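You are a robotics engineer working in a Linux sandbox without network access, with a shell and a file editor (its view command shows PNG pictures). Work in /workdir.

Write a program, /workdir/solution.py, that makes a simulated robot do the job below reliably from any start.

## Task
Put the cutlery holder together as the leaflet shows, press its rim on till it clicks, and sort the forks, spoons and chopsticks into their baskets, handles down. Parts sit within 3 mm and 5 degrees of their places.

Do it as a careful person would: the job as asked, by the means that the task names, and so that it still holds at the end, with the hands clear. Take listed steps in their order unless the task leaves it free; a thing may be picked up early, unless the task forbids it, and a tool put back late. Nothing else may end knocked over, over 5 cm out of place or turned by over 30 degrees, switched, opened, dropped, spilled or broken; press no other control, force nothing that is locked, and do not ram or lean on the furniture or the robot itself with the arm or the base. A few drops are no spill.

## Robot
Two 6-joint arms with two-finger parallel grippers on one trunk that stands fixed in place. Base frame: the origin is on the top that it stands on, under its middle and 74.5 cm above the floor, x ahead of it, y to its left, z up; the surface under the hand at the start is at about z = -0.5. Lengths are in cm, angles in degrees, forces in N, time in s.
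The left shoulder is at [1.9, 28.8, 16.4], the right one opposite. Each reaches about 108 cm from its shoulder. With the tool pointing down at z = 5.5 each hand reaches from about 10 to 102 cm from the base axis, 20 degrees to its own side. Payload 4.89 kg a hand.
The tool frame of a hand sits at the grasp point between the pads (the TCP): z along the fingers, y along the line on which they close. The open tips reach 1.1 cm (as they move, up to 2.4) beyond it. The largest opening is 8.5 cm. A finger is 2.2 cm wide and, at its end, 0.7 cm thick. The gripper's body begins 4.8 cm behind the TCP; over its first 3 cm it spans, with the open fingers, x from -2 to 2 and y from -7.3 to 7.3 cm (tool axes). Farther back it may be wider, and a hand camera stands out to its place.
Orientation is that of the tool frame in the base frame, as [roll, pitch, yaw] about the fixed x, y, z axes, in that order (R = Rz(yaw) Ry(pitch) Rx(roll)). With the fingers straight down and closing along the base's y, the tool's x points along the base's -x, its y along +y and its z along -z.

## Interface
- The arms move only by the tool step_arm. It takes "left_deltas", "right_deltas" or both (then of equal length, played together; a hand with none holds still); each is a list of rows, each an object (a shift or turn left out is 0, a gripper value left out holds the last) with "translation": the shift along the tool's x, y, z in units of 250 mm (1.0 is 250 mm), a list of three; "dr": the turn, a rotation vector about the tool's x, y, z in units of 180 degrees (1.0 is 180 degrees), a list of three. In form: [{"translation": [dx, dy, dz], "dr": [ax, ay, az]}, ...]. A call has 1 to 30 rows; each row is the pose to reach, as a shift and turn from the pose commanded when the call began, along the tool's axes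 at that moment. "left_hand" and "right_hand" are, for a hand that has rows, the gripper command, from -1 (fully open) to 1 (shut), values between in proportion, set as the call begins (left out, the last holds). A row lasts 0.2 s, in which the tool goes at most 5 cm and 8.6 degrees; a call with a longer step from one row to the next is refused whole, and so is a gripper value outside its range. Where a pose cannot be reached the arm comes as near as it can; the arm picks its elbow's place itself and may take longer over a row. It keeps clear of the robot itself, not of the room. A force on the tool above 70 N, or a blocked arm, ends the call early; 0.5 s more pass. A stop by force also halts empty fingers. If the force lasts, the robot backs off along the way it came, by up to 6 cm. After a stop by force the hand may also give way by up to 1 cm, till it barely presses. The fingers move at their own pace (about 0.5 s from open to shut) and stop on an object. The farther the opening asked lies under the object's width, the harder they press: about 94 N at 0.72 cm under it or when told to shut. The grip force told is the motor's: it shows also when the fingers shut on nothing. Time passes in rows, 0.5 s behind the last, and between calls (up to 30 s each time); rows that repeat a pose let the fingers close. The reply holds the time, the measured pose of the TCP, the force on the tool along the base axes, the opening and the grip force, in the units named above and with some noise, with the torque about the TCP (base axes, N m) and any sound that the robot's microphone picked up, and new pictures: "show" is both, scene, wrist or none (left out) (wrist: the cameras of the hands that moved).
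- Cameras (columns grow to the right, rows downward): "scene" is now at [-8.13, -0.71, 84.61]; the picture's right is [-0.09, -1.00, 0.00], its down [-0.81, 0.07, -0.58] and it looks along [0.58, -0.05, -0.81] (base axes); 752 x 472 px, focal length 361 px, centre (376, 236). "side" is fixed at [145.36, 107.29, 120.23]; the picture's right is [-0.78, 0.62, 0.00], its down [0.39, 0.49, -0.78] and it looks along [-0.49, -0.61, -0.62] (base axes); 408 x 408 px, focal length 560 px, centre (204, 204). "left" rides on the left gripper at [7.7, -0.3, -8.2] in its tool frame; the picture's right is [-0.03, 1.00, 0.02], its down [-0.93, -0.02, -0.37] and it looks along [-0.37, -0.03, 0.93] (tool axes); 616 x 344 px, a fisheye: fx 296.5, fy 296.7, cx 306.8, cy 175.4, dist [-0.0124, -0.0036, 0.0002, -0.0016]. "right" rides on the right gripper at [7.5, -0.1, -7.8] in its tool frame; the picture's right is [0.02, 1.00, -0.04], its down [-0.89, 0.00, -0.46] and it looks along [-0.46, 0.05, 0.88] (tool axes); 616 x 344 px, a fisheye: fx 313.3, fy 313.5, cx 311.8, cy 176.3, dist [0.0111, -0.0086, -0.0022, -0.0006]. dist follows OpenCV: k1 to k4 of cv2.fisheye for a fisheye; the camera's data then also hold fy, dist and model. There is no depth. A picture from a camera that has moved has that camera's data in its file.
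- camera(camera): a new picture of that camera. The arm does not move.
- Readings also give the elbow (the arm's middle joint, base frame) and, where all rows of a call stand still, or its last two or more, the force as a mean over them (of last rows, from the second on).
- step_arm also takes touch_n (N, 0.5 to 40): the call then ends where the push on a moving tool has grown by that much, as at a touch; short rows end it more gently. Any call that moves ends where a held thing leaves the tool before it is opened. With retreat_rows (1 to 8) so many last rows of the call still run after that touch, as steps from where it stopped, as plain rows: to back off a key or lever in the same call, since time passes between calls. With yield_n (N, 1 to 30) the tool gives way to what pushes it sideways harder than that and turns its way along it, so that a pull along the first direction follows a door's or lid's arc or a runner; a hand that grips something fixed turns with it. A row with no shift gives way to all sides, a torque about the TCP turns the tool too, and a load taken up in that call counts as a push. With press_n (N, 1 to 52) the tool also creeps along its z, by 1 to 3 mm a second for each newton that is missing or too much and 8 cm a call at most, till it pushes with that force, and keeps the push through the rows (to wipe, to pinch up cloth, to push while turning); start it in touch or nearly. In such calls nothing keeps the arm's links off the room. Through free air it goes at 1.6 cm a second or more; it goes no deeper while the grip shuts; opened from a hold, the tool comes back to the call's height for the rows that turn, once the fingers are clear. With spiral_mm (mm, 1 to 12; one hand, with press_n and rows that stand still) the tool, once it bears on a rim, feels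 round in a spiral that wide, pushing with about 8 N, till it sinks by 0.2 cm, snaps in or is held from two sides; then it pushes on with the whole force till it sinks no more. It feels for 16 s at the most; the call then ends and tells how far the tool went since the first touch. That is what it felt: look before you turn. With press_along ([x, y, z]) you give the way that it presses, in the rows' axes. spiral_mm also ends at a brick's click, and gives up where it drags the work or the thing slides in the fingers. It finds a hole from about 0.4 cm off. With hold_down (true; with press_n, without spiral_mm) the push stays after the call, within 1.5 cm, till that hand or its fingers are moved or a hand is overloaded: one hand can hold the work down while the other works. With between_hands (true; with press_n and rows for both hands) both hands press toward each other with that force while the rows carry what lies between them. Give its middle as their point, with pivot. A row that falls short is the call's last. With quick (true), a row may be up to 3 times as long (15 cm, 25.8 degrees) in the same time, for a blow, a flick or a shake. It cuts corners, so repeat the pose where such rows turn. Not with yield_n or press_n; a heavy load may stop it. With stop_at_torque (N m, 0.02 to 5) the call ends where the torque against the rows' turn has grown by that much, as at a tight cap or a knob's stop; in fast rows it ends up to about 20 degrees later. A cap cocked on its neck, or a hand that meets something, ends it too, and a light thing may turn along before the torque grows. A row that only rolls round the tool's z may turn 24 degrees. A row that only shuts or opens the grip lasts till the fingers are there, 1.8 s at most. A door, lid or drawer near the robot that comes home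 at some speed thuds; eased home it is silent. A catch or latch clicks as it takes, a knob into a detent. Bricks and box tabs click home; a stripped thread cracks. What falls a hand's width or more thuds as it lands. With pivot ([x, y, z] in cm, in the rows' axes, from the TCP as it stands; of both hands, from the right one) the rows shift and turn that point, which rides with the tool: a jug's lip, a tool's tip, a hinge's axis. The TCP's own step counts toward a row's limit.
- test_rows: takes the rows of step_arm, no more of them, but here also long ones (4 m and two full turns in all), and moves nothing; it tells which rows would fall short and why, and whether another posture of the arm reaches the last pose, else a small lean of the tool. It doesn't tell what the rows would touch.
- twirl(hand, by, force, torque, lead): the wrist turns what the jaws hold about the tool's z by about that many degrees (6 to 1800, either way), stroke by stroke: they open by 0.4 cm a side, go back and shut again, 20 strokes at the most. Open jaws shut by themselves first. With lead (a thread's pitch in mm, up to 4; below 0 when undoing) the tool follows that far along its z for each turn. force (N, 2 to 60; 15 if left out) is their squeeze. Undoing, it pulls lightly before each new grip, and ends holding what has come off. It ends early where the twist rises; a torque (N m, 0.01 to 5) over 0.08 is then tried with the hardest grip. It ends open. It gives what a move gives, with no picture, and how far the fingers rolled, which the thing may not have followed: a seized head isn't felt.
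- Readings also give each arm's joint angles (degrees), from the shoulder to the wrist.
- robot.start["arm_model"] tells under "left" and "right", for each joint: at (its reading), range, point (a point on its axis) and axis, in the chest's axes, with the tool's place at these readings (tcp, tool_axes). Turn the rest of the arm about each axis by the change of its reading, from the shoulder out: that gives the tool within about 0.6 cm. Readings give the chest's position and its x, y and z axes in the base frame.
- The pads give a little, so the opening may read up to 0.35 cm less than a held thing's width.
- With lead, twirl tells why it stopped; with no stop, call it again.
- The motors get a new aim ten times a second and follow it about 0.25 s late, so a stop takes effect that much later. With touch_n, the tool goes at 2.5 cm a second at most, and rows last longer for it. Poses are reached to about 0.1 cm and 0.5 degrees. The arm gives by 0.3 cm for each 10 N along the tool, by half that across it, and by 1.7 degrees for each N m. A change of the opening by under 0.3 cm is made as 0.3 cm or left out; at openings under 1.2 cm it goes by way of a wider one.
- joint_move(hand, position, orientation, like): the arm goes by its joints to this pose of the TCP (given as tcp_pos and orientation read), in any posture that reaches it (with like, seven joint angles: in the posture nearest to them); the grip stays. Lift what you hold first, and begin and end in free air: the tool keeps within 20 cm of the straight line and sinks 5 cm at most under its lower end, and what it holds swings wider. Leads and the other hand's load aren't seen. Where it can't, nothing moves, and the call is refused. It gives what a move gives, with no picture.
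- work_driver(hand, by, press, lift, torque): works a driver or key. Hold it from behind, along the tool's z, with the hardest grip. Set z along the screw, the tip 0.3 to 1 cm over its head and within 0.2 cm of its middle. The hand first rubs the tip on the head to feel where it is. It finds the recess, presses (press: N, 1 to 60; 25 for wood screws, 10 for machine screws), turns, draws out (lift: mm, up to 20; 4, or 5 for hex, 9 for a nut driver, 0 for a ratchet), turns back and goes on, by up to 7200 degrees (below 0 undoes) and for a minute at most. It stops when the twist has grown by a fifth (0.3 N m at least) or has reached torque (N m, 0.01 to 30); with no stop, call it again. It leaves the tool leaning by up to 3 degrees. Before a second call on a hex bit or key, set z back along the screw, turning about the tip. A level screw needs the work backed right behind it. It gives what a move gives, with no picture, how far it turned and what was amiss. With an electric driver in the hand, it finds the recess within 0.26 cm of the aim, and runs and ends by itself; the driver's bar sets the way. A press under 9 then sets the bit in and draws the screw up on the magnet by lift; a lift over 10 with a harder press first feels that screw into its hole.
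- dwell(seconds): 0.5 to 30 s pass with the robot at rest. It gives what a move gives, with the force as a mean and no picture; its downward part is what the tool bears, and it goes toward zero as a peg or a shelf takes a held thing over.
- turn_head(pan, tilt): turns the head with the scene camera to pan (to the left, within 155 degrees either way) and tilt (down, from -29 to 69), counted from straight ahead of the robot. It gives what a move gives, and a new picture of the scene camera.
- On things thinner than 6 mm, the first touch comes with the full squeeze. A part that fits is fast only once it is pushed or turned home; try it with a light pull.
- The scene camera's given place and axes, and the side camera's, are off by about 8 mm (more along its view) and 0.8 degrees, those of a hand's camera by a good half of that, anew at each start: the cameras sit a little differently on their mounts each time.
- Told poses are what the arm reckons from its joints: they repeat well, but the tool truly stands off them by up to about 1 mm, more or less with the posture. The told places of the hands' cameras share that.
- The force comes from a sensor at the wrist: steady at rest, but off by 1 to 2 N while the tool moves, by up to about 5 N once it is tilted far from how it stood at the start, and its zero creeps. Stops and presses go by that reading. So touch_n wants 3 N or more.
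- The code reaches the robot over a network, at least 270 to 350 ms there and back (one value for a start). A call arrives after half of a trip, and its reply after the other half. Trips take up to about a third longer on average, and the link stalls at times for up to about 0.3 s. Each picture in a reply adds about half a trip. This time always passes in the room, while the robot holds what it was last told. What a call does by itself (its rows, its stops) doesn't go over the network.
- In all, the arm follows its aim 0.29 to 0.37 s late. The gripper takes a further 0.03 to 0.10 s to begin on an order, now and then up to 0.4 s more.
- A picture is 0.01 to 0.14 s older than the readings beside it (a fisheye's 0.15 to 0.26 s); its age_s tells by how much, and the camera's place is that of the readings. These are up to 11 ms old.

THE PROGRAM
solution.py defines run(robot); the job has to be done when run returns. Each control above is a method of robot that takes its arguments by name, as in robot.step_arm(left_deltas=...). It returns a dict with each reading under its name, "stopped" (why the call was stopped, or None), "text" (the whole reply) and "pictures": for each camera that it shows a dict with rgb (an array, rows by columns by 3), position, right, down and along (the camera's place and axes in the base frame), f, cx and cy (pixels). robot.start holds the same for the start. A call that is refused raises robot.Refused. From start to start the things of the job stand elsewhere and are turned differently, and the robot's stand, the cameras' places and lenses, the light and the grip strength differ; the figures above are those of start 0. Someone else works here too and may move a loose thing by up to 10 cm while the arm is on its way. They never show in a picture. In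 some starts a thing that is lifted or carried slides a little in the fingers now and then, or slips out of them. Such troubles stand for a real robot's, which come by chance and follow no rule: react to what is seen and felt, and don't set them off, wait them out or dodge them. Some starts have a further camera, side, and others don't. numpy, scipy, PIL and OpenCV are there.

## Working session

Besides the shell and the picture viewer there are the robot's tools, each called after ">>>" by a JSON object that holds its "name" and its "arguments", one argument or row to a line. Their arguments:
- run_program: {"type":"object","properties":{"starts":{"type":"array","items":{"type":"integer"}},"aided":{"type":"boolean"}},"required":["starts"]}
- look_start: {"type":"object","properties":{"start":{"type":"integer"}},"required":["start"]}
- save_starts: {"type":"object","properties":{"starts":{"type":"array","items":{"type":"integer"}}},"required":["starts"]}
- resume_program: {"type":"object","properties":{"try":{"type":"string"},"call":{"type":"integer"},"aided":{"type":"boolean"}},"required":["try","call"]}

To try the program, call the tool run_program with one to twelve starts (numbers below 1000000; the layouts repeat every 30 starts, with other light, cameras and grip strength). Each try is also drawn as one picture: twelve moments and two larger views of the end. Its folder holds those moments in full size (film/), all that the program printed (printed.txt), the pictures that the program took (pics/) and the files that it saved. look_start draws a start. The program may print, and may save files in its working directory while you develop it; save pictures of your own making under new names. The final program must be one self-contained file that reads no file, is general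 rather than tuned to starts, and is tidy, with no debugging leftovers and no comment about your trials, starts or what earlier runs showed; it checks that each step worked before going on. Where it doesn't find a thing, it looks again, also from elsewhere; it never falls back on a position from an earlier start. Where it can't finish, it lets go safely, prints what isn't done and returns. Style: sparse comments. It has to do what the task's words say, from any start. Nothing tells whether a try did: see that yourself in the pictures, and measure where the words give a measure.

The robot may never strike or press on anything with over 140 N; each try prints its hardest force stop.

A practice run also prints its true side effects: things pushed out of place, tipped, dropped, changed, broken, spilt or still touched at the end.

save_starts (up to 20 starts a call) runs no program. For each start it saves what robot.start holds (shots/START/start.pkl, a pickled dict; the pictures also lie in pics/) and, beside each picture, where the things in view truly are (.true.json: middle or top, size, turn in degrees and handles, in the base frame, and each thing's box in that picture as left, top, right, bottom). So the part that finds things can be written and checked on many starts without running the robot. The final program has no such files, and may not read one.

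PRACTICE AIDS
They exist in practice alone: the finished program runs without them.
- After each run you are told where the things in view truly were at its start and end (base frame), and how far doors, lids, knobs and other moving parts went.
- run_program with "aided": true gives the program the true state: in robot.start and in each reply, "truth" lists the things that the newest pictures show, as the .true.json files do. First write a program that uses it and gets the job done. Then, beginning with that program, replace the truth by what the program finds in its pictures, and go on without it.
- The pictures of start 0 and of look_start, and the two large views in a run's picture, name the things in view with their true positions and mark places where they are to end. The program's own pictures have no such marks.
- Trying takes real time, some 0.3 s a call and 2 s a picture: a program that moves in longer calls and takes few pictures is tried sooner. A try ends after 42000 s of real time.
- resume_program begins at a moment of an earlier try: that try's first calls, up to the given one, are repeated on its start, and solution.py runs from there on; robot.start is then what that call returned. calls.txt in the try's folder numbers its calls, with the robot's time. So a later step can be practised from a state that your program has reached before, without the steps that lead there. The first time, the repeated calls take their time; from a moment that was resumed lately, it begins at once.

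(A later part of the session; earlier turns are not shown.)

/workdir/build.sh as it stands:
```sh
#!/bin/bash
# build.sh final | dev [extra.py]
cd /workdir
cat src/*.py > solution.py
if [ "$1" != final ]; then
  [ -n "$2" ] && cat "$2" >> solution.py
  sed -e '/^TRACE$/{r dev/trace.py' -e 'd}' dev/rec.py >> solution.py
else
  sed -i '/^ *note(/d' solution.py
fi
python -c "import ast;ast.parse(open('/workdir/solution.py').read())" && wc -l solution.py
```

```bash
cd /workdir && ./build.sh dev && wc -l solution.py && sed -n 1,400p src/40_arm.py
```

```text
2029 solution.py
2029 solution.py


# ---------------------------------------------------------------- arms

class Trouble(Exception):
    """A step did not work."""


DOWN = turn(y=180)
WIDEST = 8.5
TUCKS = (0, -8, -16, -24, -32)
UPPER_ARM, FOREARM, WRIST_OFFSET, WRIST_LINK, HAND = 42.5, 39.2, 13.4, 10.0, 24.21
GIRTHS = np.repeat([5.5, 4.5, 5.5, 3.5], [3, 13, 3, 10])


def pointing(position, yaw, tilt=0.0):
    return flat(*position, yaw) @ turn(y=-tilt) @ DOWN


def tip_reach(width):
    """How far the finger tips lie beyond the TCP at this opening."""
    return np.sqrt(5.7 ** 2 - (width / 2 - 0.55) ** 2) - 3.27


def finger_boxes(width):
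    tip = tip_reach(width)
    finger = [Box((-1.3, width / 2 - 0.1, tip - 4), (1.3, width / 2 + 1.5, tip + 0.2)),
              Box((-2.1, 0, -9), (2.1, max(6.5, width / 2 + 3.3), tip - 6)),
              Box((-2.1, width / 2, tip - 6), (2.1, width / 2 + 3.6, tip - 3.6))]
    return finger + [box.at(turn(z=180)) for box in finger]


def hand_spheres(width):
    y, tip = width / 2, tip_reach(width)
    finger = [(x, y + 0.35, tip - z, 0.35) for x in (-0.78, 0, 0.78) for z in (0.33, 1.0)]
    finger += [(x, y + 0.65, tip - z, 0.65) for x in (-0.5, 0.5) for z in (1.35, 2.3, 3.2)]
    finger += [(x, y + 0.9, tip - 4.7, 1.0) for x in (-1, 1)]
    finger += [(0, y + 2.2, tip - 4.6, 1.3), (0, 0.65 * y + 4.0, tip / 2 - 5.7, 1.5), (0, 0.3 * y + 5.4, -7.3 - 0.3 * y, 1.7),
               (0, 0.3 * y + 1.4, -5.2, 2.2), (0, 2.8, -8, 2.6)]
    body = [(0, 0, z, 4.6) for z in (-12.5, -16, -20, -24, -27)] + [(8.1, 0, -10.1, 2.7), (5.2, 0, -11.6, 1.5), (-4, 0, -10, 3)]
    return np.vstack([finger, np.array(finger) * [1, -1, 1, 1], body])


def came_off(reply):
    return "left the tool" in (reply["stopped"] or "")


class Linkage:
    """The arm's geometry. Its angles are heading, lean, elbow, wrist pitch, wrist side angle and roll."""

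    def __init__(self, base):
        self.base, self.inward = np.array(base, float), -np.sign(base[1])

    @staticmethod
    def plane(heading):
        c, s = np.cos(heading), np.sin(heading)
        return np.stack([c, s, 0 * c], -1), np.stack([-s, c, 0 * c], -1)

    def angles(self, poses):
        x, z = poses[:, :3, 0], poses[:, :3, 2]
        wrist = poses[:, :3, 3] - HAND * z - self.base
        with np.errstate(invalid="ignore"):
            heading = np.arctan2(wrist[:, 1], wrist[:, 0])
            heading -= self.inward * np.arcsin(WRIST_OFFSET / np.hypot(wrist[:, 0], wrist[:, 1]))
            ahead, left = self.plane(heading)
            link = unit(np.cross(z, left))
            root = wrist - WRIST_LINK * link
            out, up = (root * ahead).sum(-1), root[:, 2]
            elbow = np.arccos((out ** 2 + up ** 2 - UPPER_ARM ** 2 - FOREARM ** 2) / (2 * UPPER_ARM * FOREARM))
        lean = np.arctan2(out, up) - np.arctan2(FOREARM * np.sin(elbow), UPPER_ARM + FOREARM * np.cos(elbow))
        pitch = np.arctan2(link[:, 2], (link * ahead).sum(-1))
        roll = np.arctan2((x * np.cross(link, z)).sum(-1), -(x * link).sum(-1))
        return np.degrees([heading, lean, elbow, pitch, np.arcsin((z * left).sum(-1).clip(-1, 1)), roll]).T

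    @staticmethod
    def allows(angles, spare=0):
        heading, lean, elbow, pitch, side, roll = angles.T
        turns = np.array([heading, lean, elbow, lean + elbow + pitch, side, roll]).T
        low, high = np.array([[-120, -65, 18 + spare, -57, -70, -173], [120, 85, 156, 263, 70, 173]])
        return ((low + spare < turns) & (turns < high - spare)).all(-1)

    def joints(self, angles):
        """Elbow, forearm's end, wrist's root, and the tool's pose."""
        heading, lean, bend, pitch, side, roll = np.radians(angles).T[:, :, None]
        ahead, left = self.plane(heading[:, 0])
        up = np.array([0.0, 0.0, 1.0])
        elbow = self.base + UPPER_ARM * (np.sin(lean) * ahead + np.cos(lean) * up)
        end = elbow + FOREARM * (np.sin(lean + bend) * ahead + np.cos(lean + bend) * up)
        root = end + self.inward * WRIST_OFFSET * left
        link = np.cos(pitch) * ahead + np.sin(pitch) * up
        z = np.cos(side) * np.cross(left, link) + np.sin(side) * left
        x = np.sin(roll) * np.cross(link, z) - np.cos(roll) * link
        poses = np.tile(np.eye(4), (len(angles), 1, 1))
        poses[:, :3] = np.stack([x, np.cross(z, x), z, root + WRIST_LINK * link + HAND * z], -1)
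        return elbow, end, root, poses

    def spheres(self, angles, carried):
        """Centres and radii that cover the links; `carried` are spheres in the tool's frame."""
        elbow, end, root, poses = self.joints(angles)
        inward = (root - end) / WRIST_OFFSET
        wrist = poses[:, :3, 3] - HAND * poses[:, :3, 2]
        links = [(self.base + 4 * inward, self.base + 15.5 * inward, 3, 7.0),
                 (self.base + 13.8 * inward, elbow + 13.8 * inward, 13, 6.4), (elbow + 2 * inward, elbow + 15 * inward, 3, 7.0),
                 (elbow, end, 10, 7.0), ((self.base + elbow) / 2 + 13 * inward, elbow + 9 * inward, 7, 6.0),
                 (end - 1.5 * inward, root, 5, 5.2), (1.2 * root - 0.2 * wrist, wrist, 4, 5.2)]
        held = np.einsum("nij,sj->nsi", poses[:, :3, :3], carried[:, :3]) + poses[:, None, :3, 3]
        centres = np.concatenate([np.linspace(a, b, n, axis=1) for a, b, n, _ in links] + [held], 1)
        return centres, np.concatenate([np.full(n, r) for _, _, n, r in links] + [carried[:, 3]])

    def sweep(self, a, b):
        """Poses on the way from one set of angles to another."""
        return self.joints(np.linspace(a, b, int(np.linalg.norm((b - a) * [0.7, 0.7, 0.5, 0.3, 0.3, 0.25])) + 2))[3]


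class Arm:
    def __init__(self, cell, name):
        self.cell, self.name = cell, name
        start = cell.robot.start
        self.linkage = Linkage(np.add(start["chest position"], start["arm_model"][name]["point"][0]))
        self.lens = inv(self.pose) @ View(start["pictures"][name]).told
        self.mount = np.eye(4)
        self.rest, self.outward_limit = self.pose, 0
        self.load = self.hold = self.held_width = self.source = None

    def reading(self, key):
        return np.array(self.cell.readings[f"{self.name}_{key}"], float)

    @property
    def pose(self):
        T = shift(*self.reading("tcp_pos"))
        T[:3, :3] = Rotation.from_euler("xyz", self.reading("orientation"), degrees=True).as_matrix()
        return T

    @property
    def width(self):
        return float(self.reading("width"))

    @property
    def other(self):
        return next(arm for arm in self.cell.arms if arm is not self)

    def outfit(self):
        """Spheres round the hand and its load."""
        points = apply(self.hold, self.load.shape.points()) if self.load else np.zeros((0, 3))
        return np.vstack([hand_spheres(self.width), np.c_[points, np.zeros(len(points))]])

    def clearance(self, poses, outfit=None, ignore=(), partner=None):
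        """For each pose and obstacle the room between them; `partner` is a pose to assume for the other arm."""
        angles = self.linkage.angles(np.asarray(poses))
        outfit = self.outfit() if outfit is None else outfit
        centres, radii = self.linkage.spheres(np.nan_to_num(angles), outfit)
        gaps = Boxes(self.cell.obstacles(ignore)).distances(centres) - radii
        links, hand, load = radii > 5, (radii < 5) & (radii > 0), radii == 0
        room = np.concatenate([gaps[..., part].min(-1) for part in (links, hand, load) if part.any()])
        own = np.linalg.norm(centres[:, :len(GIRTHS), None] - centres[:, None, -len(outfit):], axis=-1)
        own -= GIRTHS[:, None] + np.where(outfit[:, 3] > 0, outfit[:, 3], 2.0)
        partner = self.other.pose if partner is None else partner
        points, sizes = self.other.linkage.spheres(self.other.linkage.angles(partner[None]), self.other.outfit())
        apart = (cdist(centres.reshape(-1, 3), points[0]) - sizes).min(1).reshape(len(angles), -1) - radii
        return np.where(self.linkage.allows(angles), [*room, own.min((1, 2)), apart.min(1) - 1.5], -99.0).T

    def room(self, ways, width, ignore=()):
        """The least room along each of these rows of poses, with the other arm at rest unless it holds something."""
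        ways = np.asarray(ways)
        room = np.full(len(ways), -99.0)
        angles = self.linkage.angles(ways.reshape(-1, 4, 4))
        ok = self.linkage.allows(angles, 3) & (-self.linkage.inward * angles[:, 0] < self.outward_limit)
        ok = ok.reshape(len(ways), -1).all(1)
        if ok.any():
            each = self.clearance(ways[ok].reshape(-1, 4, 4), hand_spheres(width), ignore, None if self.other.load else self.other.rest)
            room[ok] = each.reshape(ok.sum(), -1).min(1)
        return room

    def elbow_room(self, boxes, poses):
        """For each pose, the room between these boxes and the shoulder or a long link."""
        centres = self.linkage.spheres(np.nan_to_num(self.linkage.angles(poses)), np.zeros((0, 4)))[0]
        return (Boxes(boxes).distances(centres[:, :len(GIRTHS)]) - GIRTHS).min((0, 2))

    def size_up(self, obstacles):
        """Finds how far the arm can swing outward between the leaflet and the camera's post, and where it rests."""
        headings = np.arange(-21, 90, 3)
        angles = np.array([(-self.linkage.inward * heading, lean, 45, 0, 0, 0) for lean in TUCKS for heading in headings])
        centres, radii = self.linkage.spheres(angles, hand_spheres(0))
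        room = (Boxes(obstacles).distances(centres) - radii).min((0, 2)).reshape(len(TUCKS), -1)
        self.outward_limit = headings[np.cumprod(room[:, 1:] > 0.3, axis=1).sum(1).max()] + 1
        comfort = room.clip(max=1.5) - abs(headings) / 20 - abs(np.add(TUCKS, 16))[:, None] / 40
        self.rest = self.linkage.joints(angles)[3][comfort.argmax()]

    def effort(self, poses, start=None):
        angles = self.linkage.angles(np.array([self.pose if start is None else start, *poses]))
        effort = np.linalg.norm((angles[1:] - angles[0]) * [2, 2, 1.5, 1, 1, 0.7], axis=1)
        return np.where(self.linkage.allows(angles[1:]), effort, np.inf)

    def route(self, goal, margin):
        """A way to the goal that keeps clear of everything known, or None."""
        ends = np.array([self.pose, goal])
        outfit = self.outfit()
        room = self.clearance(ends, outfit)
        if room[1].min() < -0.5:
            return None
        needed = np.minimum(np.where(room > -99, room, margin).min(0) - 0.2, margin)

        def free(a, b):
            if not self.linkage.allows(b[None])[0]:
                return False
            path = self.linkage.sweep(a, b)
            return all((self.clearance(part, outfit) >= needed).all() for part in (path[:0:-6], path[1:]))

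        stops = next((stops for stops in self.plain_ways(ends) if all(map(free, stops, stops[1:]))), None)
        stops = stops or self.grow_way(*self.linkage.angles(ends), free)
        return np.concatenate(list(map(self.linkage.sweep, stops, stops[1:]))) if stops else None

    def plain_ways(self, ends):
        """Rows of joint angles: direct, over the top, or with the arm drawn in."""
        first, last = self.linkage.angles(ends)
        yield [first, last]
        for lift in (3, 8, 14, 22):
            raised = ends.copy()
            raised[:, 2, 3] = ends[:, 2, 3].max() + lift
            up, down = self.linkage.angles(raised)
            yield from ([first, *via, last] for via in ([up], [down], [up, down]))
        for lean in TUCKS:
            for forearm in (105, 85):
                tucked = np.array([first, last])
                tucked[:, 1:3] = lean, forearm - lean
                yield from ([first, *via, last] for via in (tucked, [up, *tucked, down]))

    def grow_way(self, first, last, free):
        """Branches out at random from both ends till two branches meet, then cuts the corners."""
        random, trees = self.cell.random, [[[first]], [[last]]]
        for k in range(300):
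            near, far = trees[k % 2], trees[1 - k % 2]
            branch = near[random.integers(len(near))]
            stride = random.uniform(0.1, 1) * random.normal([0, -8, 0, 0, 0, 0], [15, 12, 12, 25, 20, 35])
            stop = branch[-1] + random.random() ** 2 * (far[0][0] - branch[-1]) + stride
            if free(branch[-1], stop):
                near.append(branch + [stop])
                match = min(far, key=lambda other: np.linalg.norm(other[-1] - stop))
                if free(stop, match[-1]):
                    stops = (near[-1] + match[::-1])[::-1 if k % 2 else 1]
                    for i in range(len(stops) - 2, 0, -1):
                        if free(stops[i - 1], stops[i + 1]):
                            del stops[i]
                    return stops
        return None

    def step(self, poses, width=None, **options):
        back = inv(self.pose)
        options[f"{self.name}_deltas"] = [{"translation": (D[:3, 3] / 25).tolist(), "dr": (rotvec(D) / 180).tolist()}
                                          for D in back @ np.asarray(poses)]
        if width is not None:
            options[f"{self.name}_hand"] = float(np.clip(1 - 2 * width / WIDEST, -1, 1))
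        reply = self.cell.call("step_arm", **options)
        if self.load and (self.width < self.held_width - 0.25 or came_off(reply)):
            note('LOST', self.load.name, self.width, ps(self.pose))
            lost, self.load = self.load, None
            self.cell.things.remove(lost)
            raise Trouble(f"the {lost.name} slipped out of the fingers")
        if self.load and abs(self.width - self.held_width) > 0.05:
            self.held_width = self.width
            raise Trouble(f"the {self.load.name} slid in the fingers")
        return reply

    def follow(self, path, pace=4.2, **options):
        """Runs along a path at `pace` cm a row, easing in and out. False if something stopped it."""
        lengths = [max(d / pace, a / min(7.5, 1.5 + 1.5 * pace)) + 1e-6 for d, a in map(gap, path, path[1:])]
        times = np.r_[0, np.cumsum(lengths)]
        k = np.arange(int(times[-1]) + 3)
        speeds = np.minimum(1, np.minimum(k + 1, k[::-1] + 1) / 3)
        places = np.interp(np.cumsum(speeds) / speeds.sum() * times[-1], times, np.arange(len(path)))
        rows = [blend(path[int(p)], path[min(int(p) + 1, len(path) - 1)], p % 1) for p in places]
        for part in np.array_split(np.array(rows), (len(rows) + 22) // 23):
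            reply = self.step(part, **options)
            if came_off(reply):
                reached = np.argmin([sum(gap(self.pose, row)) for row in part])
                reply = self.step([*part[reached:], part[-1]], **options)
            if reply["stopped"]:
                return False
            distance, angle = gap(self.pose, part[-1])
            if distance > 0.7 or angle > 1.0:
                if distance > 3 or angle > 6:
                    raise Trouble(f"the {self.name} arm fell short")
                self.cell.call("dwell", seconds=0.5)
                self.step([part[-1]] * 2)
        return True

    def glide(self, goal, pace=2.0):
        if not self.follow(line(self.pose, goal), pace):
            raise Trouble(f"the {self.name} hand met something")

    def feel(self, goal, force=5.0, pace=0.5):
        """Moves straight toward the goal till it touches something. True if it did."""
        self.cell.call("dwell", seconds=0.5)
        return not self.follow(line(self.pose, goal), pace, touch_n=force)

    def go(self, goal):
        for margin, pace in ((2.0, 4.2), (0.2, 2.0)):
            path = self.route(goal, margin)
            if path is not None:
                if not self.follow(path, pace):
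                    raise Trouble(f"the {self.name} arm met something")
                return True
        return False

    def unfold(self):
        """An arm that reaches backward over its shoulder is raised and then turned to the front."""
        inward, joints = self.linkage.inward, self.reading("joint angles")
        if abs(self.linkage.angles(self.pose[None])[0, 0] - inward * joints[0]) < 10:
            return
        raised, front = (joints[0], -16, 0, 45, 29, 90, joints[6]), (40, -16, 0, 45, 29, 90, 40)
        for like in [*np.linspace(joints, raised, 4)[1:], *np.linspace(raised, front, 5)[1:]]:
            pose = self.linkage.joints([(inward * like[0], like[1], like[3], 0, 0, inward * like[6])])[3][0]
            self.cell.call("joint_move", hand=self.name, position=pose[:3, 3].tolist(), like=like.tolist(),
                           orientation=Rotation.from_matrix(pose[:3, :3]).as_euler("xyz", degrees=True).tolist())

    def park(self):
        return gap(self.pose, self.rest)[0] < 1 or self.go(self.rest)

    def reach(self, goal):
        """Goes to the goal if there is a free way. The other arm makes room first."""
        if not self.other.load:
            self.other.park()
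        return self.go(goal)

    def rise(self, height, pace=2.5):
        self.glide(shift(z=height) @ self.pose, pace)

    def lift(self):
        """Lifts the load, slantwise where it would brush the shoulder."""
        raised = shift(z=4) @ self.pose
        room = self.elbow_room([box.at(raised @ self.hold) for box in self.load.shape.boxes], raised[None])
        ahead, _ = self.linkage.plane(np.radians(self.linkage.angles(raised[None])[0, 0]))
        self.glide(shift(*2 * (4 - room).clip(0, 2) * ahead) @ raised, 2.5)

    def press(self, force, rows=5, **options):
        """Pushes straight down."""
        return self.step([self.pose] * rows, press_n=force, press_along=(-self.pose[2, :3]).tolist(), **options)

    def travel(self, goal):
        if not self.reach(goal):
            raise Trouble(f"the {self.name} arm has no free way")

    def grip(self, width):
        if abs(self.width - width) > 0.15:
            self.step([self.pose] * 3, width)
        return self.width

    def picture(self):
        blinds = [box.at(arm.pose) for arm in self.cell.arms for box in finger_boxes(arm.width)]
        return View(self.cell.call("camera", camera=self.name)["pictures"][self.name], self.mount, blinds + self.cell.screens)

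    def aim(self, eye, target, roll):
        """The tool's pose that puts the target in the middle of a picture taken from the eye."""
        along = unit(np.subtract(target, eye))
        down = unit(np.cross(along, turn(z=roll)[:3, 1]) + 1e-6)
        camera = shift(*eye)
        camera[:3, :3] = Rotation.from_matrix(np.array([np.cross(down, along), down, along]).T).as_matrix()
        return camera @ inv(self.lens)

    def look(self, target, offsets, rolls=range(-180, 180, 30), near=None):
        """A picture of the target from the first of these offsets that can be reached, or None."""
        for offset in offsets:
            poses = np.array([self.aim(np.add(target, offset), target, roll) for roll in rolls])
            poses = poses[self.room(poses[:, None], self.width) > 0.5]
            for pose in poses[np.argsort(self.effort(poses, near) + 150 * poses[:, 2, 2])[:2]]:
                if self.reach(pose):
                    return self.picture()
        return None
```

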